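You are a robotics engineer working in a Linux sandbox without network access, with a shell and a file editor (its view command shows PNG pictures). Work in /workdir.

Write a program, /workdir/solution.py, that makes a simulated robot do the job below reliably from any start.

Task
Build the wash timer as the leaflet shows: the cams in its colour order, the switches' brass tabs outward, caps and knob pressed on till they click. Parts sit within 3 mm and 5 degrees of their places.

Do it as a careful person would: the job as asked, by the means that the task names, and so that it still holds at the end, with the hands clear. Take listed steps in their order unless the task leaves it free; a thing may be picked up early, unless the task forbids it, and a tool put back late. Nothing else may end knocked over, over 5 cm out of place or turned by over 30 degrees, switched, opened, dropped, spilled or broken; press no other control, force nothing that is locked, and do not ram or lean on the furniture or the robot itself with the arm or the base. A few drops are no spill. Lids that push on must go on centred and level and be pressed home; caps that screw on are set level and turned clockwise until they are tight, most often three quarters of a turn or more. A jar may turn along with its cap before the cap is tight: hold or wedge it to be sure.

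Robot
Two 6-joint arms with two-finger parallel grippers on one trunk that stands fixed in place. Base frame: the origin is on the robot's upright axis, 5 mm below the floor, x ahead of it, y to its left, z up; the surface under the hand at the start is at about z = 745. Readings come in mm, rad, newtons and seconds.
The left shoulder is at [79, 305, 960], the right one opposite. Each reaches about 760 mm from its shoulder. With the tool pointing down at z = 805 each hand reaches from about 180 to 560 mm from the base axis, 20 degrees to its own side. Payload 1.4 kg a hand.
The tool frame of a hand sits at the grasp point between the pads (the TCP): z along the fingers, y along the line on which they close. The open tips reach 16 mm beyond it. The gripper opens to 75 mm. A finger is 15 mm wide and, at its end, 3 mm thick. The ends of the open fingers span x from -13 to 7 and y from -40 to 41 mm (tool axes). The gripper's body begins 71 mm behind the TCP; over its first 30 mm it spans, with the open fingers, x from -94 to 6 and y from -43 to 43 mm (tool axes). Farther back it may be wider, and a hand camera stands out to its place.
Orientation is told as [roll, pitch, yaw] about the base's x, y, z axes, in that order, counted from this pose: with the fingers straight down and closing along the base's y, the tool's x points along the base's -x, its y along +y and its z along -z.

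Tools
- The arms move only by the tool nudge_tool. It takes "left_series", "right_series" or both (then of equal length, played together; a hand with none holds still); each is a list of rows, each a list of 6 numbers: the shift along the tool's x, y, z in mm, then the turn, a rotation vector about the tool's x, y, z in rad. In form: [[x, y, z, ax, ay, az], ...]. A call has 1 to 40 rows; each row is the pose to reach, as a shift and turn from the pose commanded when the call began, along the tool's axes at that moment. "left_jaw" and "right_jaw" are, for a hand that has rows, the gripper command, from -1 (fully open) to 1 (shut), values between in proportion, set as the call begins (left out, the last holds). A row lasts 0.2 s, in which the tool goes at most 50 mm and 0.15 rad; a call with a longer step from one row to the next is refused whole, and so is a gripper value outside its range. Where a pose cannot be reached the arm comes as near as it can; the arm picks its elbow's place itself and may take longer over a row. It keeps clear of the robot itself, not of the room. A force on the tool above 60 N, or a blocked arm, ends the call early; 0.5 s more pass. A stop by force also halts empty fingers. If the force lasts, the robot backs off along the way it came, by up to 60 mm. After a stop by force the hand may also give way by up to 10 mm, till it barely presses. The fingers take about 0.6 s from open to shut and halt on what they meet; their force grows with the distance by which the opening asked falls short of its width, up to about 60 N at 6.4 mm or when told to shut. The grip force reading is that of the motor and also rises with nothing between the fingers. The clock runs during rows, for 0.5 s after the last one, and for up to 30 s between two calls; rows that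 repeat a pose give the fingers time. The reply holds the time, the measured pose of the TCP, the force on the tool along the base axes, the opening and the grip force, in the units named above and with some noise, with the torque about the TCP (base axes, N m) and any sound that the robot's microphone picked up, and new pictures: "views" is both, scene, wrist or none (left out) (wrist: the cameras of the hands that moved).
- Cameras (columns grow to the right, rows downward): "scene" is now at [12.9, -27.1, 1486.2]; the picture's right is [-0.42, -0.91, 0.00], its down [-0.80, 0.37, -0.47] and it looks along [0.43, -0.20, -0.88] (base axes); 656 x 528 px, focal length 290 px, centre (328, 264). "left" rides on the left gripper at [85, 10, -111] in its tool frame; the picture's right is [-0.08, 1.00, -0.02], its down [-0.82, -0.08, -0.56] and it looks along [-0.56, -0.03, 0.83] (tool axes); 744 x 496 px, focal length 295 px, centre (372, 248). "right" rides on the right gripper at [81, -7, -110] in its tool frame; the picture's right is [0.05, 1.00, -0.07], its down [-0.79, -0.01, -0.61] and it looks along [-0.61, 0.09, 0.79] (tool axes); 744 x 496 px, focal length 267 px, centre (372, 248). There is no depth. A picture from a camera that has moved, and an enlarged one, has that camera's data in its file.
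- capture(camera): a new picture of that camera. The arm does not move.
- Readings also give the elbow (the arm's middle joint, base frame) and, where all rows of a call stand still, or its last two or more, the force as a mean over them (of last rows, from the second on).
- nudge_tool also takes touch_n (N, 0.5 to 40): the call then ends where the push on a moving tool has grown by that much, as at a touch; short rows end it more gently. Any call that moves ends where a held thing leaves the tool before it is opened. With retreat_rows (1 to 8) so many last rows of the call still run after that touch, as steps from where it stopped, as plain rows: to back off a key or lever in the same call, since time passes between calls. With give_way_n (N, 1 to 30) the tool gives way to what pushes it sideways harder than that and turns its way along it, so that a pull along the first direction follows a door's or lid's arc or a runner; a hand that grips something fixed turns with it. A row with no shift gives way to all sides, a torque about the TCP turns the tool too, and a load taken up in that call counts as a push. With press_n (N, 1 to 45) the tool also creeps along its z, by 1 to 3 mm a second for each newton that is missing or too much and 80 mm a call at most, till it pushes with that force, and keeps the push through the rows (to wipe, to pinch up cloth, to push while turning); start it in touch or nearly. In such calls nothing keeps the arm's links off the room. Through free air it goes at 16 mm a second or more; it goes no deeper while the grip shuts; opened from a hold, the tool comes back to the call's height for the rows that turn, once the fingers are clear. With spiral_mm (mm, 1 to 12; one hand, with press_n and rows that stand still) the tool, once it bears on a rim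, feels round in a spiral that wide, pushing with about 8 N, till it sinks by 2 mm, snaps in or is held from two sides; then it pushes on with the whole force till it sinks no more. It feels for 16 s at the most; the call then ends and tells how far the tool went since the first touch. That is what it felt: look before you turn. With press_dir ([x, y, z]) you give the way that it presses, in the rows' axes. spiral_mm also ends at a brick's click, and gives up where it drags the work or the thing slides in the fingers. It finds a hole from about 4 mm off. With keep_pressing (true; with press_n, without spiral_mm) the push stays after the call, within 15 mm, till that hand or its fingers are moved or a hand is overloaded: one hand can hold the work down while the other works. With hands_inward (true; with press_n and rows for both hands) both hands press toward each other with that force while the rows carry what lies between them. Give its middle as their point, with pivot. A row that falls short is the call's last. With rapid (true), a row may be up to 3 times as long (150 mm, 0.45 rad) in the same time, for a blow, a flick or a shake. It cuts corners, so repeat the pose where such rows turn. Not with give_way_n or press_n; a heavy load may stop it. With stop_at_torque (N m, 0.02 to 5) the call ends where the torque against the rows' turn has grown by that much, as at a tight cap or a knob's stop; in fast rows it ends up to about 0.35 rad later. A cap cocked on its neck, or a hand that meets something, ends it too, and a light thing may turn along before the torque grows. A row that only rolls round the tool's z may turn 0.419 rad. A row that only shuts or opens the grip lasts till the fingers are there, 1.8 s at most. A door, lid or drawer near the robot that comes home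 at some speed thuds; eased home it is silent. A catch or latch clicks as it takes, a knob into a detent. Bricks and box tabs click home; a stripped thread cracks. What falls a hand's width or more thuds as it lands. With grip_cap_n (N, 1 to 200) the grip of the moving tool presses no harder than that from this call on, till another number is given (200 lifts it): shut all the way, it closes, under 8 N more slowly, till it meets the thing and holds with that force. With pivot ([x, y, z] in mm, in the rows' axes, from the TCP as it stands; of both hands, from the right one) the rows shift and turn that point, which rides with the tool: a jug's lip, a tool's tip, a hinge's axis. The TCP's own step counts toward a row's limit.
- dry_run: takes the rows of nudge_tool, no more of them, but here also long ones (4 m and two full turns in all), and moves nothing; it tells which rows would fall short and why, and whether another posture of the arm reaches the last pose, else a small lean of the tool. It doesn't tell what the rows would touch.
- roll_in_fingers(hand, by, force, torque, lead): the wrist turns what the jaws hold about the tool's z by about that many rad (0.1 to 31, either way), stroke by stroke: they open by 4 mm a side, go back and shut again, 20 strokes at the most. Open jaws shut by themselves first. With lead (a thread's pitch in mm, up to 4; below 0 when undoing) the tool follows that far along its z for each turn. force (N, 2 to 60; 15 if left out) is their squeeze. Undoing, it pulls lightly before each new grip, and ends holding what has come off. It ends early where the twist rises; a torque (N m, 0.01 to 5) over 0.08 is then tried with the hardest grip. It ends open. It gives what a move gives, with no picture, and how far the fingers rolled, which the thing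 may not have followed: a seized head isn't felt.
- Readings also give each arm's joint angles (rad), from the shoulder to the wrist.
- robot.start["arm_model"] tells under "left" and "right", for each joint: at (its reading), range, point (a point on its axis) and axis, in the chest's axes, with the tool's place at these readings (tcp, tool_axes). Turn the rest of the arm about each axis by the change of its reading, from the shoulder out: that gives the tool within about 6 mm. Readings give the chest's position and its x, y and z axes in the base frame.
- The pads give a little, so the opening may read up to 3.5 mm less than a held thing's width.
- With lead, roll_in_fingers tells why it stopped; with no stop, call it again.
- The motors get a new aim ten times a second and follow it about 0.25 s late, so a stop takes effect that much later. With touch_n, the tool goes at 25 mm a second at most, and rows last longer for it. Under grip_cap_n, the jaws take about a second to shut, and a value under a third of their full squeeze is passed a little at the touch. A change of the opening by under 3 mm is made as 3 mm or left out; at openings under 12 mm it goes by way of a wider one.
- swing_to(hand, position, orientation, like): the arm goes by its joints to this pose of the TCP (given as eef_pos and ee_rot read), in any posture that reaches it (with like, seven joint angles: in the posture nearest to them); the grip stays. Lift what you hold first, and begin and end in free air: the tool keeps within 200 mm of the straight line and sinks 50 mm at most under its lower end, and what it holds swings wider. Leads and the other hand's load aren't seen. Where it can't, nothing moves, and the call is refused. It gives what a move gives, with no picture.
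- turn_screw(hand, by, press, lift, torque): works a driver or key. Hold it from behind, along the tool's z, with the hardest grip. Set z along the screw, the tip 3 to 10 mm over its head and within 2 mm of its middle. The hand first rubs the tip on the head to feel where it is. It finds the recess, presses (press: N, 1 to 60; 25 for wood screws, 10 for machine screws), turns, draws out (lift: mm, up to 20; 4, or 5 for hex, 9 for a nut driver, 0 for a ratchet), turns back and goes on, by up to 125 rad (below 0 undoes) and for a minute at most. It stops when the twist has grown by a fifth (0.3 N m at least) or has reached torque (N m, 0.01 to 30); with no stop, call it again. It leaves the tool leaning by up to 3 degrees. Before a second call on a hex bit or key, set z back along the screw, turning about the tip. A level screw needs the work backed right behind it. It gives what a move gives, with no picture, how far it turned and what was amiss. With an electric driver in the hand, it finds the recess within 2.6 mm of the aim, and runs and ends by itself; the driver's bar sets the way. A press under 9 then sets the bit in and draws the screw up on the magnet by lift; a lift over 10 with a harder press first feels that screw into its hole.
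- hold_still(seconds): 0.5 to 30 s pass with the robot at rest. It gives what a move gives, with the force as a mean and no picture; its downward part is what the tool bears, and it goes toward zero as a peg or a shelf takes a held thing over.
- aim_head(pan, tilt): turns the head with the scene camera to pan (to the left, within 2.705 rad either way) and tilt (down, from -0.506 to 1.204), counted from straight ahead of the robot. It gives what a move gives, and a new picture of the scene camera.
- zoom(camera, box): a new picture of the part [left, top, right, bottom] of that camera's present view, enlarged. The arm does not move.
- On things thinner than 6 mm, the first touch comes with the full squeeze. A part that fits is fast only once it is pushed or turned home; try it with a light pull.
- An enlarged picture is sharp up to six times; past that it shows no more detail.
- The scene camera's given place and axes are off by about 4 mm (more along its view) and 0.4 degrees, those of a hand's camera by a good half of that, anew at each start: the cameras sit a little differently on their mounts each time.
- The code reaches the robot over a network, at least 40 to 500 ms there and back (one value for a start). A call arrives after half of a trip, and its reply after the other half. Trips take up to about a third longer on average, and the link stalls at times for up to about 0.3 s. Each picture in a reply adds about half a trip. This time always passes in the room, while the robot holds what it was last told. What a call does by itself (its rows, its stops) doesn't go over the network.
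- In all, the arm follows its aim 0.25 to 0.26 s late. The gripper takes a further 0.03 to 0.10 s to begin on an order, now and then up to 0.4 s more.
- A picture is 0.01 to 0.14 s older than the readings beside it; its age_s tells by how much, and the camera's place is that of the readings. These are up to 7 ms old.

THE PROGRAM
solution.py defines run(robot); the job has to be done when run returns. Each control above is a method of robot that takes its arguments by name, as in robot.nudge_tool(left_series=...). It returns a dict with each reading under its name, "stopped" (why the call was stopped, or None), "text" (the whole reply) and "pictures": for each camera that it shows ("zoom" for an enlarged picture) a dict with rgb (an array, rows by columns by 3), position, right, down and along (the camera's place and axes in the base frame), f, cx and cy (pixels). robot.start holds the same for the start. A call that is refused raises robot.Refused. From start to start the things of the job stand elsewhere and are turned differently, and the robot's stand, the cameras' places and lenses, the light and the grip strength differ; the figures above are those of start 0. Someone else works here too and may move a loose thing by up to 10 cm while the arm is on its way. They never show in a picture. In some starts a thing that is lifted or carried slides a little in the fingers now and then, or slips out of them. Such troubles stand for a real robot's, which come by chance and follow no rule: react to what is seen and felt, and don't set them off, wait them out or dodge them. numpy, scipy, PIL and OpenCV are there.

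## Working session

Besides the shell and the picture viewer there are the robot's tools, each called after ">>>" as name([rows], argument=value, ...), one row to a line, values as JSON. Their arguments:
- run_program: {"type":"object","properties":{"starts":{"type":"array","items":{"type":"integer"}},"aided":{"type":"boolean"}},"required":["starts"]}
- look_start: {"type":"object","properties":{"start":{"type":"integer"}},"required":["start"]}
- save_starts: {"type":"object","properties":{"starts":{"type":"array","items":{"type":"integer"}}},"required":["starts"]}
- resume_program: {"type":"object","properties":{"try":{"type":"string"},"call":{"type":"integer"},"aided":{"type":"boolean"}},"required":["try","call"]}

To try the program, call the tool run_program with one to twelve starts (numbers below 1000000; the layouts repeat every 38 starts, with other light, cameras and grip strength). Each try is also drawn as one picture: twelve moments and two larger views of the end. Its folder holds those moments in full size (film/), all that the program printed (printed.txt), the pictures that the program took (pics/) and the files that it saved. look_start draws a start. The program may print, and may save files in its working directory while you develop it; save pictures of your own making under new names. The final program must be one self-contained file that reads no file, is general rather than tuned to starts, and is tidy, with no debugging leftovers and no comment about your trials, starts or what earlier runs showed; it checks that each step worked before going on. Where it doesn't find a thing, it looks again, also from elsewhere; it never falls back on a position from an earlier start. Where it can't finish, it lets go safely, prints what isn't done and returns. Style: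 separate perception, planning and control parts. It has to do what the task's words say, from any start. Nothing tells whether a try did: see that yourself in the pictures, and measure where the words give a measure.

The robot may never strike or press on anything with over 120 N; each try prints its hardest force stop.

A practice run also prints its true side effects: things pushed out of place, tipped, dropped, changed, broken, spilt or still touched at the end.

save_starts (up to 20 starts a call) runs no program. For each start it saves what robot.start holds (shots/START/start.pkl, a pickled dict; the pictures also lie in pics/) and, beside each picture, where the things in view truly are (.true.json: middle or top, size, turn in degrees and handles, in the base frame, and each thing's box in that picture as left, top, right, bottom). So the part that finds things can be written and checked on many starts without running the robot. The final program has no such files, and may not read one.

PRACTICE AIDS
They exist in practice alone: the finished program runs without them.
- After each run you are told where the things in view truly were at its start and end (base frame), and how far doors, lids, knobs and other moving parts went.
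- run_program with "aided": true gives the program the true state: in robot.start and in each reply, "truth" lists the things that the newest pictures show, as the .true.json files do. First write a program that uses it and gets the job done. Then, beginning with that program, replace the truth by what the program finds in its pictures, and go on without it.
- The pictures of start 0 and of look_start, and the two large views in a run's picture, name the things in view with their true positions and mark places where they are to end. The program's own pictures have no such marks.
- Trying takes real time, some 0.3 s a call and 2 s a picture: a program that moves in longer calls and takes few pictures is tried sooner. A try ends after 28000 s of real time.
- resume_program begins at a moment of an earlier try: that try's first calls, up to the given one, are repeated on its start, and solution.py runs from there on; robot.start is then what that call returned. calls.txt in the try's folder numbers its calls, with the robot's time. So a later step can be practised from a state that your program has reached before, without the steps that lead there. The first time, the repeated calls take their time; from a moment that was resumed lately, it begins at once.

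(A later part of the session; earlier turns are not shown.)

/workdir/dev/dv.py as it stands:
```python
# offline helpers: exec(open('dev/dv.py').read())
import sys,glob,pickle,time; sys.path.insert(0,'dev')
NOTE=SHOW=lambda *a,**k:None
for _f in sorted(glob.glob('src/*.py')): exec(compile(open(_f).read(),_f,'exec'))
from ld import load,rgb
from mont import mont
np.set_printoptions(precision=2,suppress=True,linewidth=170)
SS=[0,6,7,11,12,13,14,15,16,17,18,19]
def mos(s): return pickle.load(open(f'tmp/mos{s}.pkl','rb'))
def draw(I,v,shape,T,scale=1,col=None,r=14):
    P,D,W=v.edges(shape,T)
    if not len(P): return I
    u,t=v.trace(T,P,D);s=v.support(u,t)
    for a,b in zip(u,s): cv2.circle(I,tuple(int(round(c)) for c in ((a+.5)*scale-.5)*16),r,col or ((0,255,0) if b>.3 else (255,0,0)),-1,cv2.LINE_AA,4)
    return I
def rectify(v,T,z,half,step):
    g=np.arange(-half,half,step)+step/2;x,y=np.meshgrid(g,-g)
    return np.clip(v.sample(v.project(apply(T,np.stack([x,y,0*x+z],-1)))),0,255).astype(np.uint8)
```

```bash
cd /workdir && wc -l src/*.py && cat dev/t4.py
```

```text
   226 src/10_geometry.py
   212 src/20_shapes.py
   225 src/30_vision.py
   240 src/40_finding.py
    52 src/45_arm_model.py
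   142 src/47_looking.py
   627 src/50_planning.py
   212 src/60_control.py
   307 src/70_skills.py
   181 src/80_job.py
  2424 total
exec(open('dev/dv.py').read())
ALL=[*CAMS.values(),RATCHET,DIAL,SWITCH,BRIDGE,SPACER,CAP,KNOB];K={k.name:k for k in ALL}
M={s:ArmModel(Kinematics(s),np.eye(4)) for s in SIDES}
def world(s):
    G,lf,tr,parts=pickle.load(open('tmp/worlds.pkl','rb'))[s%100]
    A=np.eye(4)
    if s>=100:
        g=np.random.default_rng(s);A=shifted(turned(A,UP*g.uniform(-.12,.12),G[:3,3]),[g.uniform(-20,20),g.uniform(-40,40),0])
        for _ in range(20):
            H=G@level_pose(0,0,0,g.uniform(0,7))
            if min(distance_to(footprint(TRAY,t),apply(H,rim_of(GEARBOX))).min() for t in tr)>15: G=H;break
    w=World(levelled(A@G),A@lf,sorted((A@t for t in tr),key=lambda t:t[1,3]));w.set_loose([Part(K[n],levelled(A@p)) for n,p in parts])
    if s>=100:
        for p in w.loose:
            if p.kind is not BRIDGE: p.pose=p.pose@level_pose(0,0,0,g.uniform(0,7))
    return w
def disturb(w,p,g):
    o=w.obstacles([p])
    for _ in range(200):
        d=polar(g.uniform(30,100),g.uniform(0,7));q=shifted(p.pose@level_pose(0,0,0,g.uniform(-.5,.5)),[*d,0]);q[2,3]=w.floor(q[:3,3])
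        if o.distances(apply(q,rim_of(p.kind))).min()>3 and distance_to(w.known_table,q[:3,3])<20 and q[2,3]==p.pose[2,3]: p.pose=q;return
if __name__=='__main__' and 't4' in sys.argv[0]:
  for s in map(int,sys.argv[1:]):
    w=world(s);t=time.time();out=[];g=np.random.default_rng(s)
    if s>=100: M={k:ArmModel(Kinematics(k),np.eye(4),np.r_[g.normal(0,.5,6),np.zeros(15)]) for k in SIDES}
    seats=assembly_steps('red white blue yellow green orange'.split())
    while seats:
        seat=seats[0];o=seat.kind.name[:3]+':';part=None
        if s>=200 and g.random()<.3: disturb(w,[p for p in w.loose if p.kind is seat.kind][0],g)
        for i in range(12):
            try: m=next_action(M,w,seats,0,True)
            except Trouble:
                o+='XXX';pickle.dump((w.gearbox,w.leaflet,w.trays,[(p.kind.name,p.pose) for p in w.loose],w.known_table,len(w.fitted)),open(f'tmp/x{s}_{len(w.fitted)}.pkl','wb'));break
            if isinstance(m,Relocation):
                d=difference(m.goal,m.start);o+='(SLIDE%s %d %d t%d)'%(m.side[0],length(d[:3]),d[5]/DEG,m.grasp.tilt/DEG);w.gearbox=m.goal;continue
            if isinstance(m,Drag):
                o+='(d%s%d t%d)'%(m.side[0],length(m.way),180-lean_of(m.rotation)/DEG);m.part.pose=m.trail(m.part.pose,m.way/np.ceil(length(m.way)/90-.01))[-1];continue
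            o+=('%s%d' if m.part.kind is seat.kind else '['+m.part.kind.name[:3]+'%s%d]')%(m.side[0].upper(),round(m.grasp.tilt/DEG))+'!'*int(m.cost>6.5)
            if m.stopover is None: part=m.part;break
            m.part.pose=m.stopover
        else: o+='LOOP'
        if any(c in o for c in '([X!') or abs(m.grasp.tilt)>.4: out.append(o)
        w.loose.remove(part or [p for p in w.loose if p.kind is seat.kind][0]);w.fitted.append(seats.pop(0))
    print(s,round(time.time()-t),' '.join(out),flush=True)
```

```bash
cd /workdir && cat src/80_job.py
```

```text
# ==================================================================================================
# THE JOB
# ==================================================================================================

class Job:
    OUTLOOKS = [(1.6, 0.0), (2.1, -0.3), (2.1, 0.3)]      # bearing of the parked arms, head's turn

    def __init__(self, robot):
        self.link = Link(robot)
        self.head = HeadEye(self.link)
        self.hands = {side: Hand(self.link, side) for side in SIDES}
        self.parked = dict.fromkeys(SIDES)                # each arm's bearing, while it is parked
        self.world, self.steps = None, []

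    @property
    def models(self):
        return {side: hand.arm.model for side, hand in self.hands.items()}

    @property
    def seats_left(self):
        return self.steps[len(self.world.fitted):]

    def park(self, sides=SIDES, bearing=OUTLOOKS[0][0]):
        table = self.world.table if self.world else TABLE_GUESS + 40
        for side in sides:
            if self.parked[side] != bearing:
                self.hands[side].arm.park(table + TRAVEL_HEIGHT, bearing)
                self.parked[side] = bearing

    def call_on(self, side):
        """The hand that is to work next, with the other one out of its way."""
        self.park([other for other in SIDES if other != side and not self.parked[other]])
        self.parked[side] = None
        return self.hands[side]

    def read_table(self, view, gearbox):
        """Sets the world up from the first view that shows the gearbox and the leaflet."""
        leaflet = find_leaflet(view, gearbox[2, 3])
        colours = read_leaflet(view, leaflet.pose)
        NOTE("leaflet", True, score=leaflet.score, colours=colours)  # DEV
        if leaflet.score > 0.5 and colours:
            self.steps = assembly_steps(colours)
            self.steps = [seat for k, seat in enumerate(self.steps) if k in DEV_STEPS] + [seat for k, seat in enumerate(self.steps) if k not in DEV_STEPS]  # DEV
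            self.world = World(levelled(gearbox), leaflet.pose)

    def survey(self):
        """Finds all things anew with the head camera; what is missing, from other outlooks."""
        found, gearbox_seen = [], False
        for bearing, pan in self.OUTLOOKS:
            self.park(SIDES, bearing)
            self.head.turn(pan)
            view, world = self.head.view(), self.world
            if world:
                gearbox = find_gearbox(view, world.table, assembly_shape(world.fitted), [world.gearbox])
            else:
                gearbox = find_gearbox(view, TABLE_GUESS, GEARBOX.shape)
            if gearbox.score > 0.55 and not world:
                self.read_table(view, gearbox.pose)
            if gearbox.score <= 0.55 or not self.world:
                continue
            gearbox_seen = True
            missing = Counter(seat.kind for seat in self.seats_left) - Counter(part.kind for part in found)
            found += self.world.take_in(view, gearbox.pose, missing, found)
            NOTE("survey", True, g=gearbox.score, n=len(found), of=len(self.seats_left), trays=np.array([[*t[:2, 3], yaw_of(t) / DEG] for t in sorted(self.world.trays, key=lambda t: t[1, 3])]), low=sorted((round(float(part.score), 2), part.kind.name) for part in found)[:1])  # DEV
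            if len(found) == len(self.seats_left):
                break
        self.head.turn(0)
        if not gearbox_seen:
            raise Trouble("the gearbox or the leaflet is not to be seen")
        self.world.set_loose(found)

    def calibrate(self, side):
        for _ in range(4):
            try:
                agreed = self.call_on(side).calibrate(self.world)
            except Trouble:
                agreed = False
            self.park()
            if not self.head.gearbox_unmoved(self.world):
                self.survey()
            elif agreed:
                return
        raise Trouble(f"the {side} hand cannot tell where it is")

    def free_hands(self):
        """Sets down what a hand still holds."""
        for hand in self.hands.values():
            for _ in range(5):
                try:
                    hand.check_grip()
                    if hand.held:
                        hand.set_down(self.world, resting_place(self.models, self.world, hand.held))
                except Trouble as trouble:
                    NOTE("trouble", True, what="(freeing) " + str(trouble))  # DEV
                    continue

    def place(self, seat):
        """Gets a part onto a seat, in as many moves as that takes."""
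        world, penalties = self.world, np.zeros((len(SIDES), len(TILTS), len(AZIMUTHS)))
        fitting, clicks, troubles, relocations = None, self.link.clicks, 0, 0
        for _ in range(24):
            action = None
            try:
                wanted = sum(other.kind is seat.kind for other in self.seats_left)
                if fitting and sum(part.kind is seat.kind for part in world.loose) < wanted:
                    move, fitting = fitting, None
                    return self.call_on(move.side).make_sure(world, seat, move, clicks)
                action = next_action(self.models, world, self.seats_left, penalties, relocations < 4)
                hand = self.call_on(action.side)
                NOTE("move", True, kind=action.part.kind.name if hasattr(action, "part") else "SLIDE", side=action.side, cost=action.cost, **(dict(drag=action.handle) if isinstance(action, Drag) else dict(tilt=action.grasp.tilt / DEG, stop=getattr(action, "stopover", None) is not None)))  # DEV
                NOTE("world", gearbox=world.gearbox, leaflet=world.leaflet, trays=world.trays, known=world.known_table, fitted=len(world.fitted), loose=[(p.kind.name, p.pose) for p in world.loose])  # DEV
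                if isinstance(action, Relocation):
                    relocations += 1
                    hand.relocate(world, action)
                    self.survey()
                    NOTE("slid", True, miss=difference(world.gearbox, action.goal) / [1, 1, 1, DEG, DEG, DEG])  # DEV
                elif isinstance(action, Drag):
                    hand.drag(world, action)
                    penalties[:] = 0
                elif not hand.take(world, action.part, action.grasp):
                    continue
                elif action.stopover is not None:
                    hand.set_down(world, action.stopover)
                else:
                    fitting = action
                    hand.put_on(world, seat, action.turn)
                    world.loose.remove(action.part)
            except Trouble as trouble:
                NOTE("trouble", True, what=str(trouble))  # DEV
                troubles += 1
                if troubles > 8:
                    raise
                if isinstance(action, Move):
                    penalties += action.grasp.likeness()
                self.link.sure.clear()
                self.free_hands()
                self.survey()
        raise Trouble(f"no way was found for the {seat.kind.name}")

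    def put_trays_back(self, homes):
        """Slides back a tray that has come along with the parts that were dragged in it."""
        for _ in range(4):
            self.survey()
            plans = list(tray_relocations(self.models, self.world, homes))
            if not plans:
                return
            plan = cheapest(plans)
            if plan.cost == np.inf:
                break
            self.call_on(plan.side).relocate(self.world, plan)
        raise Trouble("a tray is not back in its place")

    def build(self):
        self.survey()
        tray_homes = self.world.trays
        for side in SIDES:
            self.calibrate(side)
        DEV_BEFORE(self)  # DEV
        for seat in self.steps:
            if len(self.world.fitted) >= len(DEV_STEPS): break  # DEV
            self.place(seat)
            self.world.fitted.append(seat)
        DEV_AFTER(self)  # DEV
        self.put_trays_back(tray_homes)


def run(robot):
    job = Job(robot)
    try:
        job.build()
        print("The wash timer is built.")
    except Trouble as trouble:
        left = [seat.kind.name for seat in job.seats_left] if job.world else ["all parts"]
        print(f"Stopped: {trouble}. Not fitted: {', '.join(left)}.")
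    try:
        job.free_hands()
        job.park()
    except Trouble as trouble:
        print(f"The hands could not be drawn back: {trouble}.")
```

```bash
cd /workdir && cat src/45_arm_model.py && sed -i 's/np.r_\[g.normal(0,.5,6),np.zeros(15)\]/g.normal(0,.7,24)/' dev/t4.py && export OMP_NUM_THREADS=1 && (nohup python3 dev/t4.py $(seq 200 219) > tmp/t4_200.txt 2>&1 &)
```

```text
# ==================================================================================================
# PERCEPTION: where the hands truly are
# ==================================================================================================

class ArmModel:
    """An arm with the errors of its joints' zeros, its sag, its foot and its camera's mount."""

    USUAL = np.r_[[0] * 6, 0, 0.0009, 0.0007, 0.003, 0.005, 0, 0, 0, 0, 0, -0.015, 0, [0] * 6]
    SPREADS = np.r_[0.01, 0.01, 0.015, 0.045, 0.03, 0.045, 0, 0.0005, 0.0015, 0.004, 0.004, 0,
                    8, 6, 6, 0.005, 0.005, 0, 3, 3, 3, 0.004, 0.004, 0.004]
    SCATTER = np.array([0.5, 0.5, 0.6, 0.0025, 0.0025, 0.002])

    def __init__(self, ideal, mount, errors=0.0):
        self.ideal, self.given_mount = ideal, mount
        self.zeros, self.sag, foot, camera = np.split(self.USUAL + errors * self.SPREADS, 4)
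        self.foot = make_pose(from_rotvec(foot[3:]), foot[:3])
        self.foot[:3, 3] += ideal.shoulder - self.foot[:3, :3] @ ideal.shoulder
        self.from_foot = invert(self.foot)
        self.mount = make_pose(from_rotvec(camera[3:]) @ mount[:3, :3], mount[:3, 3] + camera[:3])

    def tool(self, joints):
        bent = joints + self.zeros + self.sag * self.ideal.weight_torques(joints)
        return self.foot @ self.ideal.forward(bent)

    def jacobian(self, joints, point):
        return np.kron(np.eye(2), self.foot[:3, :3]) @ self.ideal.jacobian(joints + self.zeros, point)

    def joints(self, tool):
        """Joint angles within their stops that bring the tool to a pose, or near to it."""
        joints = self.ideal.clipped(self.ideal.inverse(self.from_foot @ tool)) - self.zeros
        return self.ideal.clipped(joints - self.sag * self.ideal.weight_torques(joints))

    def margin(self, tool):
        """As an angle: how far a pose is from a joint's stop, a straight elbow or the shoulder."""
        joints = self.ideal.inverse(self.from_foot @ tool)
        out = length((apply(tool, [[0, 0, 0], [95, 0, -117]]) - self.ideal.shoulder)[:, :2])
        return min(self.ideal.margin(joints), self.ideal.margin(joints - self.zeros),
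                   joints[2] - self.ideal.LEAST_ELBOW, (out.min() - 110) / 300)

    def fitted_to(self, sightings):
        """The model that explains pairs of joint angles and camera poses, and each pair's miss."""
        def misses(errors):
            model = ArmModel(self.ideal, self.given_mount, errors)
            return np.r_[np.ravel([difference(model.tool(joints), camera @ invert(model.mount))
                                   / self.SCATTER for joints, camera in sightings]), errors]

        best = least_squares(misses, np.zeros(len(self.SPREADS)))
        best = least_squares(misses, best.x, loss="cauchy", f_scale=2.5)
        left = np.abs(best.fun[:6 * len(sightings)]).reshape(-1, 6).max(1)
        return ArmModel(self.ideal, self.given_mount, best.x), left
```

```bash
cd /workdir && cat src/70_skills.py
```

```text
# ==================================================================================================
# CONTROL: what a hand does with the parts
# ==================================================================================================

@dataclass
class Held:
    part: Part
    grasp: Grasp
    pose: np.ndarray                              # of the part, in the tool frame

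    @property
    def kind(self):
        return self.part.kind


class Hand:
    """An arm with its camera, and the part that it holds."""

    HOVER, CHAMFER = 7.0, 1.2
    DRAG_FORCE, TRAY_FORCE, LONGEST_DRAG = 3.5, 1.5, 90.0
    PRESS_FORCES = (6, 12, 19, 26, 32, 38, 43, 48)
    SEARCH = [(0, 0), (0, 0), *polar(1.1, np.arange(4) * np.pi / 2),
              *polar(1.9, (np.arange(6) + 0.5) * np.pi / 3)]

    def __init__(self, link, side):
        self.arm = Arm(link, side)
        self.eye = HandEye(self.arm)
        self.held = None

    def travel(self, world, tool, opening=None):
        hang = 34 if self.held and self.held.kind is SPACER else 0
        self.arm.travel(tool, world.table + TRAVEL_HEIGHT + hang, opening)

    def calibrate(self, world):
        """Learns the arm's errors from views of the gearbox. Tells whether these agree."""
        arm, sightings = self.arm, []
        for joints in viewing_postures(arm.model, world, 10):
            self.travel(world, arm.model.tool(joints), FULL_OPENING)
            camera = self.eye.own_place(world.gearbox)
            if camera.score > 0.65:
                sightings.append((arm.joints, camera.pose))
                if len(sightings) in (1, 3):
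                    arm.model, _ = arm.model.fitted_to(sightings)
        if len(sightings) < 6:
            return False
        arm.model, misses = arm.model.fitted_to(sightings)
        NOTE("calibrated", True, worst=misses, zeros=arm.model.zeros / DEG, mount=(arm.model.mount - arm.model.given_mount)[:3, 3])  # DEV
        NOTE("sightings", side=arm.side, sightings=sightings, mount=arm.model.given_mount)  # DEV
        return (misses < 5).sum() >= 6

    def find(self, world, part, tool_for):
        """A part's pose as this hand sees it. None if that calls for a new plan, and is noted."""
        model, seen = self.arm.model, self.eye.lying(part, 22, world.loose)
        NOTE("seen", True, d=difference(seen, part.pose) / [1, 1, 1, DEG, DEG, DEG])  # DEV
        if not part.kind.period:
            seen = turned(seen, UP * (yaw_of(part.pose) - yaw_of(seen)), seen[:3, 3])
        off, tool = difference(seen, part.pose), tool_for(seen)
        short = length(difference(model.tool(model.joints(tool)), tool)[:3]) > 1.5
        if abs(off[5]) > 8 * DEG or length(off[:2]) > (3 if short else 12):
            part.pose = level_pose(*seen[:2, 3], part.place[2], yaw_of(seen))
            return None
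        return seen

    def take(self, world, part, grasp):
        """Picks a part up. Tells whether it lay as planned; if not, it is left lying."""
        arm, kind, tips = self.arm, part.kind, grasp.height
        opening = widest_opening(world.obstacles([part]), part.pose @ grasp.pose, grasp.width)
        self.travel(world, raised(part.pose @ grasp.pose, 66 - tips / 2), opening)
        seen = self.find(world, part, lambda pose: pose @ grasp.pose)
        if seen is None:
            return False
        above = kind.height - tips + 8
        arm.move(raised(seen @ grasp.pose, 60 - tips / 2), raised(seen @ grasp.pose, above))
        first = seen  # DEV
        seen = self.eye.lying(Part(kind, seen), 6, world.loose)
        NOTE("seen2", True, d=difference(seen, first) / [1, 1, 1, DEG, DEG, DEG], miss=difference(raised(seen @ grasp.pose, above), arm.tool) / [1, 1, 1, DEG, DEG, DEG])  # DEV
        arm.settle(raised(seen @ grasp.pose, above - 2), 3.0)
        arm.move(raised(seen @ grasp.pose, 0 if tips else -2.5), speed=20, free=False)
        NOTE("down", True, miss=difference(seen @ grasp.pose, arm.tool) / [1, 1, 1, DEG, DEG, DEG])  # DEV
        self.shut_on(part, grasp, seen)
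        arm.move(raised(arm.tool, 25))
        self.look_at_held()
        NOTE("taken", True, w=arm.opening, d=difference(self.held.pose, invert(grasp.pose)) / [1, 1, 1, DEG, DEG, DEG])  # DEV
        return True

    def shut(self, grasp):
        self.arm.grip(0)
        if not grasp.width - 8 < self.arm.opening < grasp.width + 2:
            self.arm.grip(self.arm.opening + 8)
            raise Trouble(f"the fingers missed the {grasp.kind.name}")

    def shut_on(self, part, grasp, pose):
        self.shut(grasp)
        pose = invert(self.arm.tool) @ pose
        self.held = Held(part, grasp, shifted(pose, [0, -pose[1, 3], 0]))

    def drag(self, world, drag):
        """Pulls a part along with the shut fingers pressed on it, and sees where it has got to."""
        arm, part = self.arm, drag.part
        self.travel(world, raised(drag.tool(part.pose), 55), 0)
        seen = self.find(world, part, drag.tool)
        if seen is None:
            return
        arm.move(raised(drag.tool(seen), 50), raised(drag.tool(seen), 16))
        seen = self.eye.lying(Part(part.kind, seen), 6, world.loose)
        arm.settle(raised(drag.tool(seen), 6), 2.0)
        arm.move(raised(drag.tool(seen), -4), speed=20, free=False)
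        start, force = arm.tool, -self.DRAG_FORCE * UP
        arm.push(arm.joints, force)
        NOTE("pressed", True, miss=difference(arm.tool, drag.tool(seen)) / [1, 1, 1, DEG, DEG, DEG])  # DEV
        way = drag.way / np.ceil(length(drag.way) / self.LONGEST_DRAG - 0.01)
        arm.follow(arm.line(start, shifted(start, way), 30), free=False,
                   force=force + 0.4 * self.DRAG_FORCE * unit(way))
        arm.push(arm.joints, np.zeros(3))
        expected = drag.trail(seen, difference(arm.tool, start)[:3] * [1, 1, 0])[-1]
        arm.move(raised(arm.tool, 55))
        pose = self.eye.lying(Part(part.kind, expected), 35, world.loose)
        NOTE("trail", True, way=way, d=difference(pose, expected) / [1, 1, 1, DEG, DEG, DEG])  # DEV
        part.pose = level_pose(*part.place + difference(pose, seen)[:3] * [1, 1, 0], yaw_of(pose))

    def relocate(self, world, plan):
        """Carries the gearbox just clear of the table, or slides a tray over it."""
        arm, pose, opening = self.arm, plan.start, 36
        self.travel(world, raised(plan.tool(pose), 65), opening)
        if plan.grasp.kind is GEARBOX:
            pose = self.eye.gearbox(pose, world.fitted, None, 15)
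        arm.settle(raised(plan.tool(pose), 50), 3.0)
        arm.move(plan.tool(pose), speed=20, free=False)
        NOTE("down", True, miss=difference(plan.tool(pose), arm.tool) / [1, 1, 1, DEG, DEG, DEG])  # DEV
        self.shut(plan.grasp)
        end = plan.goal @ invert(plan.start) @ arm.tool
        try:
            if plan.grasp.kind is GEARBOX:
                arm.carry(end, 16)
            else:
                pull = self.TRAY_FORCE * unit(difference(end, arm.tool)[:3])
                arm.follow(arm.line(arm.tool, end, 25), free=False, force=pull)
            NOTE("slid", True, w=arm.opening, way=difference(plan.goal, plan.start) / [1, 1, 1, DEG, DEG, DEG], miss=difference(arm.tool, end) / [1, 1, 1, DEG, DEG, DEG])  # DEV
        finally:
            arm.grip(opening)
        arm.move(raised(arm.tool, 55), speed=40, free=False)

    def check_grip(self):
        if self.held and self.arm.opening < self.held.grasp.width - 8:
            name, self.held = self.held.kind.name, None
            raise Trouble(f"the {name} has slipped out")

    def look_at_held(self):
        self.check_grip()
        self.held.pose = self.eye.held(self.held.kind, self.held.pose)

    def let_go(self, rise):
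        self.arm.grip(self.held.grasp.opening)
        self.held = None
        self.arm.move(raised(self.arm.tool, rise), speed=40, free=False)

    def set_down(self, world, spot):
        """Sets the held part down at a spot, unless something lies there."""
        arm, held = self.arm, self.held
        self.travel(world, raised(spot, 62) @ invert(held.pose))
        self.look_at_held()
        if not self.eye.is_free(held, spot):
            world.reserved.append(footprint(held.kind, spot))
            raise Trouble("something lies where a part was to be set down")
        arm.move(raised(spot, 20) @ invert(held.pose))
        arm.move(raised(spot, -7) @ invert(held.pose), speed=25, free=False)
        pose = arm.tool @ held.pose
        NOTE("set", True, d=difference(pose, spot) / [1, 1, 1, DEG, DEG, DEG])  # DEV
        held.part.pose = level_pose(*pose[:2, 3], spot[2, 3], yaw_of(pose))
        self.let_go(30)

    def aim(self, world, gearbox, entry):
        """Trims the wrist until lowering the shoulder alone brings the part to the entry.

        Gives the gearbox's pose and the shoulder's angle at the entry.
        """
        arm, held = self.arm, self.held
        lever = POST_X / 2 if held.kind is BRIDGE else PIN_Y if held.kind.period else 0
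        for tolerance in (0.6, 0.6, 0.7, 0.8, 0.9, 1.0, np.inf):
            self.check_grip()
            gearbox = self.eye.gearbox(gearbox, world.fitted, held, 4)
            miss = difference(gearbox @ entry, arm.tool @ held.pose)
            if length(miss[3:]) > 7 * DEG or length(miss[:2]) > 15:
                raise Trouble(f"the {held.kind.name} cannot be lined up")
            jacobian = arm.model.jacobian(arm.joints, held.pose[:3, 3])[[0, 1, 2, 5]]
            step = np.zeros(6)
            step[[1, 3, 4, 5]] = np.linalg.solve(jacobian[:, [1, 3, 4, 5]], miss[[0, 1, 2, 5]])
            trim = step * [0, 0, 0, 1, 1, 1]
            NOTE("aim", True, miss=miss / [1, 1, 1, DEG, DEG, DEG], left=jacobian @ trim / [1, 1, 1, DEG], trim=trim[3:] / DEG)  # DEV
            if length(jacobian @ trim * [1, 1, 0, lever]) < tolerance:
                break
            arm.follow([arm.joints + trim])
        return gearbox, arm.joints[1] + step[1]

    def thread(self, world, gearbox, seat, turn):
        """Brings the hovering part onto its shaft, pins or post. Gives the gearbox's pose."""
        arm, held = self.arm, self.held

        def nod(angle):
            step = (angle - arm.joints[1]) * np.eye(6)[1]
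            arm.follow(np.linspace(arm.joints, arm.joints + step, 5)[1:], free=False)

        def offset():
            return (invert(gearbox) @ arm.tool @ held.pose)[:3, 3] - [seat.x, 0, seat.entry]

        drift = np.zeros(2)                       # of the part from where it is aimed
        for spot in self.SEARCH:
            entry = level_pose(*spot - drift + [seat.x, 0], seat.entry - self.CHAMFER, turn)
            gearbox, touch = self.aim(world, gearbox, entry)
            per_mm = -1 / arm.model.jacobian(arm.joints, held.pose[:3, 3])[2, 1]
            for depth in (5, 9):
                if offset()[2] > -4:
                    nod(touch + per_mm * depth)
                    NOTE("tap", True, depth=depth, at=offset())  # DEV
            self.look_at_held()
            gearbox = self.eye.gearbox(gearbox, world.fitted, held, 4)
            NOTE("tapped", True, kind=held.kind.name, at=difference(invert(gearbox) @ arm.tool @ held.pose, level_pose(seat.x, 0, seat.entry, turn)) / [1, 1, 1, DEG, DEG, DEG], az=(invert(gearbox) @ arm.tool)[:2, 0])  # DEV
            if offset()[2] < -2.5 and length(offset()[:2]) < 2.5:
                return gearbox
            drift = np.clip(drift + 0.7 * (offset()[:2] - spot), -1.2, 1.2)
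            nod(arm.joints[1] - per_mm * (self.HOVER - offset()[2]))
        raise Trouble(f"the {held.kind.name} does not go on")

    def put_on(self, world, seat, turn):
        """Puts the held part on its seat and lets go."""
        held, gearbox, clicks = self.held, world.gearbox, self.arm.link.clicks

        def tool_at(height):
            return gearbox @ level_pose(seat.x, 0, height, turn) @ invert(held.pose)

        self.travel(world, tool_at(SHAFT_TOP + 32))
        self.look_at_held()
        gearbox = self.eye.gearbox(gearbox, world.fitted, held, 15)
        NOTE("gearbox", True, d=difference(gearbox, world.gearbox) / [1, 1, 1, DEG, DEG, DEG])  # DEV
        world.gearbox = level_pose(*gearbox[:2, 3], world.table, yaw_of(gearbox))
        self.arm.move(tool_at(SHAFT_TOP + 24), tool_at(seat.entry + self.HOVER), speed=35)
        gearbox = self.thread(world, gearbox, seat, turn)
        self.lower(gearbox, seat, turn, clicks)

    def lower(self, gearbox, seat, turn, clicks):
        """Takes the threaded part down to its seat, and lets go."""
        arm, held = self.arm, self.held
        height = (invert(gearbox) @ arm.tool @ held.pose)[2, 3]
        start, end = (gearbox @ level_pose(seat.x, 0, z, turn) @ invert(held.pose)
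                      for z in (height, seat.z - 1))
        if seat.clicks:
            self.press(raised(arm.tool, -2), clicks)
        else:
            arm.follow(arm.line(start, end, 25), free=False)
        NOTE("lowered", True, at=difference(invert(gearbox) @ arm.tool @ held.pose, level_pose(seat.x, 0, seat.z, turn)) / [1, 1, 1, DEG, DEG, DEG])  # DEV
        self.let_go(max(30, SHAFT_TOP - 10 - seat.z))

    def press(self, tool, clicks):
        """Presses down from a pose, ever harder, until more than so many clicks have been heard."""
        arm = self.arm
        for force in self.PRESS_FORCES:
            heard = arm.link.clicks > clicks
            arm.push(arm.model.joints(tool), -UP * force)
            NOTE("press", True, f=force, at=difference(arm.tool, tool) / [1, 1, 1, DEG, DEG, DEG], F=np.array(arm.read("contact_force")))  # DEV
            if heard or arm.link.clicks > clicks and force > 20:
                break
        arm.push(arm.model.joints(tool), np.zeros(3))

    def inspect(self, world, seat, move):
        """Looks at a seat from above it. Gives the gearbox's pose and the part's, if it is on."""
        tool = world.gearbox @ level_pose(seat.x, 0, SHAFT_TOP + 40, move.turn) @ move.grasp.pose
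        for first_look in (True, False):
            if not first_look or length(difference(tool, self.arm.tool)[:2]) > 20:
                self.travel(world, tool)
            try:
                gearbox = self.eye.gearbox(world.gearbox, world.fitted + [seat], None, 10)
            except Trouble:
                continue
            match = self.eye.seated(gearbox, world.fitted, seat, move.turn)
            NOTE("seated", True, kind=seat.kind.name, score=match.score, at=difference(match.pose, level_pose(seat.x, 0, seat.z, move.turn)) / [1, 1, 1, DEG, DEG, DEG])  # DEV
            if match.score > 0.6 and match.pose[2, 3] > seat.z - PLATE / 2:
                return gearbox, match.pose
        raise Trouble(f"the {seat.kind.name} is not to be seen on its seat")

    def make_sure(self, world, seat, move, clicks):
        """Checks that a part is home, square and, if it should, has clicked; else sets it right."""
        arm = self.arm
        for _ in range(4):
            gearbox, pose = self.inspect(world, seat, move)
            home = pose[2, 3] < seat.z + 2.5
            askew = seat.kind.period and abs(wrap(yaw_of(pose) - move.turn)) > 3.5 * DEG
            if arm.link.clicks > clicks if seat.clicks else home and not askew:
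                return
            tool = gearbox @ level_pose(*pose[:3, 3], move.turn) @ move.grasp.pose
            if seat.clicks:
                top = apply(gearbox @ pose, [0, 0, seat.kind.height])
                tool = tool_pose(top, yaw_of(gearbox) + move.turn + move.grasp.azimuth, move.grasp.tilt)
                self.travel(world, raised(tool, 20), 0)
                arm.settle(raised(tool, 5), 1.5)
                arm.move(raised(tool, -4), speed=20, free=False)
                self.press(raised(arm.tool, -1), clicks)
                arm.move(raised(arm.tool, 30), free=False)
                arm.grip(move.grasp.opening)
            else:
                arm.settle(raised(tool, seat.kind.height + 4), 2.0)
                arm.move(raised(tool, 1), speed=20, free=False)
                self.shut_on(move.part, move.grasp, gearbox @ pose)
                self.look_at_held()
                self.lower(gearbox, seat, move.turn, clicks)
        raise Trouble(f"the {seat.kind.name} does not go home")
```

```bash
cd /workdir && cat src/60_control.py
```

```text
# ==================================================================================================
# CONTROL: moving the arms
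# ==================================================================================================

class Link:
    """The robot, its latest readings and joint commands, and what it has heard."""

    def __init__(self, robot):
        self.robot, self.reading, self.clicks = robot, robot.start, 0
        self.forget_commands()

    def forget_commands(self):
        """After a stop the robot aims both arms anew; sure holds the arms set right since."""
        self.commands, self.sure = {}, set()

    def act(self, name, **arguments):
        try:
            self.reading = getattr(self.robot, name)(**arguments)
        except self.robot.Refused as refusal:
            raise Trouble(f"{name} was refused: {refusal}") from refusal
        self.clicks += any(word in str(self.reading.get("heard")) for word in ("snap", "click"))
        return self.reading

    def picture(self, camera, box=None):
        if box is None:
            return self.robot.capture(camera=camera)["pictures"][camera]
        return self.robot.zoom(camera=camera, box=[float(edge) for edge in box])["pictures"]["zoom"]


class Arm:
    """One arm, commanded joint by joint so that the friction of each can be made up for."""

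    STIFFNESS = np.array([80, 80, 80, 10, 10, 10]) * 1000.0           # N mm per rad
    SLACK = np.array([0.22, 0.08, 0.05, 0.12, 0.13, 0.1]) * DEG       # between motor and link
    # How far the command has to lead a joint that turns down (first row) or up (second row):
    # without load, and for each N m that weight puts on it.
    LEADS = np.array([[-0.55, -0.3, -0.3, -0.8, -0.75, -0.75],
                      [0.55, 0.35, 0.25, 0.8, 0.75, 0.75]]) * DEG
    LEADS_BY_LOAD = np.array([[0, -0.18, -0.18, -0.3, -1.5, 0], [0, 0.11, 0.11, -0.3, -1.5, 0]]) * DEG
    LAGS = np.array([0, 0, 0, 0.4, 0.4, 0.4])                         # in rows
    FINEST = 0.04 * DEG
    ROWS, PAYLOAD = 40, 13.7

    def __init__(self, link, side):
        self.link, self.side, self.ideal = link, side, Kinematics(side)
        picture = link.robot.start["pictures"].get(side) or link.picture(side)
        self.lens = picture["f"], (picture["cx"], picture["cy"]), np.shape(picture["rgb"])[1::-1]
        self.model = ArmModel(self.ideal, invert(self.read_pose) @ camera_pose(picture))
        self.learnt_leads = np.zeros((2, 6))

    def read(self, name):
        return self.link.reading[f"{self.side}_{name}"]

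    @property
    def read_pose(self):
        rotation = Rotation.from_euler("xyz", self.read("ee_rot")).as_matrix()
        return make_pose(rotation @ rot_y(np.pi), self.read("eef_pos"))

    @property
    def motors(self):
        return np.delete(self.read("joint angles"), 2)

    @property
    def command(self):
        return self.link.commands.get(self.side, self.motors)

    @property
    def joints(self):
        strain = np.clip((self.command - self.motors) / (0.25 * DEG), -1, 1)
        return self.motors - self.SLACK * strain

    @property
    def tool(self):
        return self.model.tool(self.joints)

    @property
    def camera(self):
        return Camera(self.tool @ self.model.mount, *self.lens)

    @property
    def opening(self):
        return self.read("gripper_width")

    def play(self, commands, opening=None):
        """Sends joint commands as rows of tool poses."""
        rows = [self.command]
        for command in commands:
            step = difference(self.ideal.forward(command), self.ideal.forward(rows[-1]))
            count = 1 + int(max(length(step[:3]) / 45, length(step[3:]) / 0.137))
            rows += list(np.linspace(rows[-1], command, count + 1)[1:])
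        for first in range(1, len(rows), self.ROWS):
            batch = rows[first:first + self.ROWS]
            back = invert(self.ideal.forward(self.command))
            steps = [back @ self.ideal.forward(joints) for joints in batch]
            order = {f"{self.side}_series": [difference(step, np.eye(4)).tolist() for step in steps]}
            if opening is not None:
                order[f"{self.side}_jaw"] = float(np.clip(1 - 2 * opening / FULL_OPENING, -1, 1))
            reply = self.link.act("nudge_tool", **order)
            self.link.commands[self.side] = batch[-1]
            amiss = reply["stopped"] or "".join(reply[key] for key in reply if "out of reach" in key)
            if amiss:
                self.link.forget_commands()
                raise Trouble(f"the {self.side} arm stopped short: {amiss}")

    def lead(self, joints, ways):
        """How far the commands lie ahead of joints that turn down (-1), rest (0) or turn up (1)."""
        down, up = (self.LEADS + self.LEADS_BY_LOAD * self.ideal.weight_torques(joints)
                    + self.learnt_leads)
        return (up + down) / 2 + ways * (up - down) / 2

    def strain(self, joints, force):
        """How far the commands have to lie off the joints for the fingertips to exert a force."""
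        return force @ self.model.jacobian(joints, TIP)[:3] / self.STIFFNESS

    def follow(self, path, opening=None, free=True, force=(0, 0, 0)):
        """Leads the joints along a path. In free air, it learns their friction on the way."""
        here, ways = self.joints, np.zeros(6)
        commands = [here + self.lead(here, ways) + self.strain(here, force)]
        for joints, ahead in zip(path, [*path[1:], path[-1]]):
            turning = np.abs(joints - here) > self.FINEST
            ways = np.where(turning, np.sign(joints - here), ways)
            here = np.where(turning, joints, here)
            commands.append(here + self.lead(here, ways) + self.strain(here, force)
                            + self.LAGS * (ahead - joints))
        before = self.joints  # DEV
        self.play(commands + commands[-1:], opening)
        NOTE("follow", side=self.side, before=before, goal=here, after=self.joints, ways=ways, lead=self.lead(here, ways), free=free, rows=len(path))  # DEV
        if free and length(difference(self.model.tool(here), self.tool)[:3]) > 25:
            raise Trouble(f"something holds the {self.side} arm up")
        if free and here[2] > 42 * DEG:           # a nearly straight arm follows only loosely
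            short = np.stack([ways < 0, ways > 0]) * (here - self.joints)
            self.learnt_leads = np.clip(self.learnt_leads + 0.3 * short, -0.7 * DEG, 0.7 * DEG)

    def paced(self, poses, speed):
        """Joint angles, one set a row, along closely spaced poses at a top speed in mm/s."""
        steps = np.array([difference(*pair) for pair in zip(poses[1:], poses)])
        way = np.r_[0, np.cumsum(np.maximum(length(steps[:, :3]), 330 * length(steps[:, 3:])))]
        strides = np.ones(1) * min(5, 0.2 * speed)
        while strides.sum() < way[-1]:
            from_end = np.minimum(np.arange(len(strides) + 1), np.arange(len(strides) + 1)[::-1])
            strides = np.minimum(5 + 12 * from_end, 0.2 * speed)
        joints = np.array([self.model.joints(pose) for pose in poses])
        marks = np.cumsum(strides) / strides.sum() * way[-1]
        return list(np.stack([np.interp(marks, way, angles) for angles in joints.T], 1))

    def line(self, start, end, speed):
        return self.paced(between(start, end, 16), speed)

    def move(self, *tools, speed=60, free=True):
        """Goes straight to each of some poses."""
        self.follow([joints for start, end in zip((self.tool, *tools), tools)
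                     for joints in self.line(start, end, speed)], free=free)

    def settle(self, tool, tolerance):
        """Goes on correcting until the tool is within tolerance of a pose."""
        for _ in range(4):
            miss = difference(tool, self.tool)
            if max(length(miss[:3]), 80 * length(miss[3:])) < tolerance:
                return
            self.move(tool)

    def travel(self, tool, height, opening=None):
        """Goes straight up to a height, across, and straight down to a pose."""
        def lifted(pose):
            return raised(pose, max(0.0, height - pose[2, 3]))

        if self.tool[2, 3] < height - 10:
            self.move(lifted(self.tool), speed=150, free=self.side in self.link.sure)
        if self.side not in self.link.sure:
            self.fix_command()
        start, end = (self.model.joints(lifted(pose)) for pose in (self.tool, tool))
        across = [lifted(self.model.tool(joints)) for joints in np.linspace(start, end, 30)]
        self.follow(self.paced([self.tool, *across], 220) + self.line(lifted(tool), tool, 130), opening)

    def fix_command(self):
        """Rows count from the last command, which is not told; a swing on the spot sets it."""
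        joints = self.ideal.clipped(self.joints, 5 * DEG)
        pose = self.ideal.forward(joints)
        angles = Rotation.from_matrix(pose[:3, :3] @ rot_y(np.pi)).as_euler("xyz")
        self.link.act("swing_to", hand=self.side, position=pose[:3, 3].tolist(),
                      orientation=angles.tolist(), like=np.insert(joints, 2, 0).tolist())
        self.link.commands[self.side] = joints
        self.link.sure.add(self.side)

    def grip(self, opening):
        """Works the fingers while the joints rest."""
        self.play([self.joints + self.lead(self.joints, 0)] * 3, opening)

    def push(self, joints, force):
        """Strains with the fingertips against what holds the joints at these angles."""
        strain = self.strain(joints, force)
        command = joints + strain + self.lead(joints, np.clip(strain / DEG, -1, 1))
        count = 2 + int(np.abs(command - self.command).max() / DEG)
        self.play([*np.linspace(self.command, command, count), command])

    def carry(self, end, height):
        """Takes a heavy load to a pose, feeling for the force that keeps it about this high."""
        weight, count = 3.0, 3 + int(length(difference(end, self.tool)[:3]) / 30)
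        for pose in [self.tool] * 6 + between(self.tool, end, count):
            self.follow(self.line(self.tool, raised(pose, height), 25), free=False, force=weight * UP)
            NOTE("lift", True, weight=weight, miss=difference(self.tool, pose) / [1, 1, 1, DEG, DEG, DEG])  # DEV
            weight = np.clip(weight + 0.12 * (pose[2, 3] + height - self.tool[2, 3]), 0, self.PAYLOAD)
        self.follow(self.line(self.tool, end, 15), free=False, force=weight * UP)
        self.push(self.model.joints(end), np.zeros(3))

    def park(self, height, bearing):
        """Moves aside, out of the head camera's view."""
        bearing = -self.ideal.sign * bearing
        spot = self.ideal.shoulder + [*polar(260, bearing), 10]
        self.travel(tool_pose(spot, bearing, 0), height)
```

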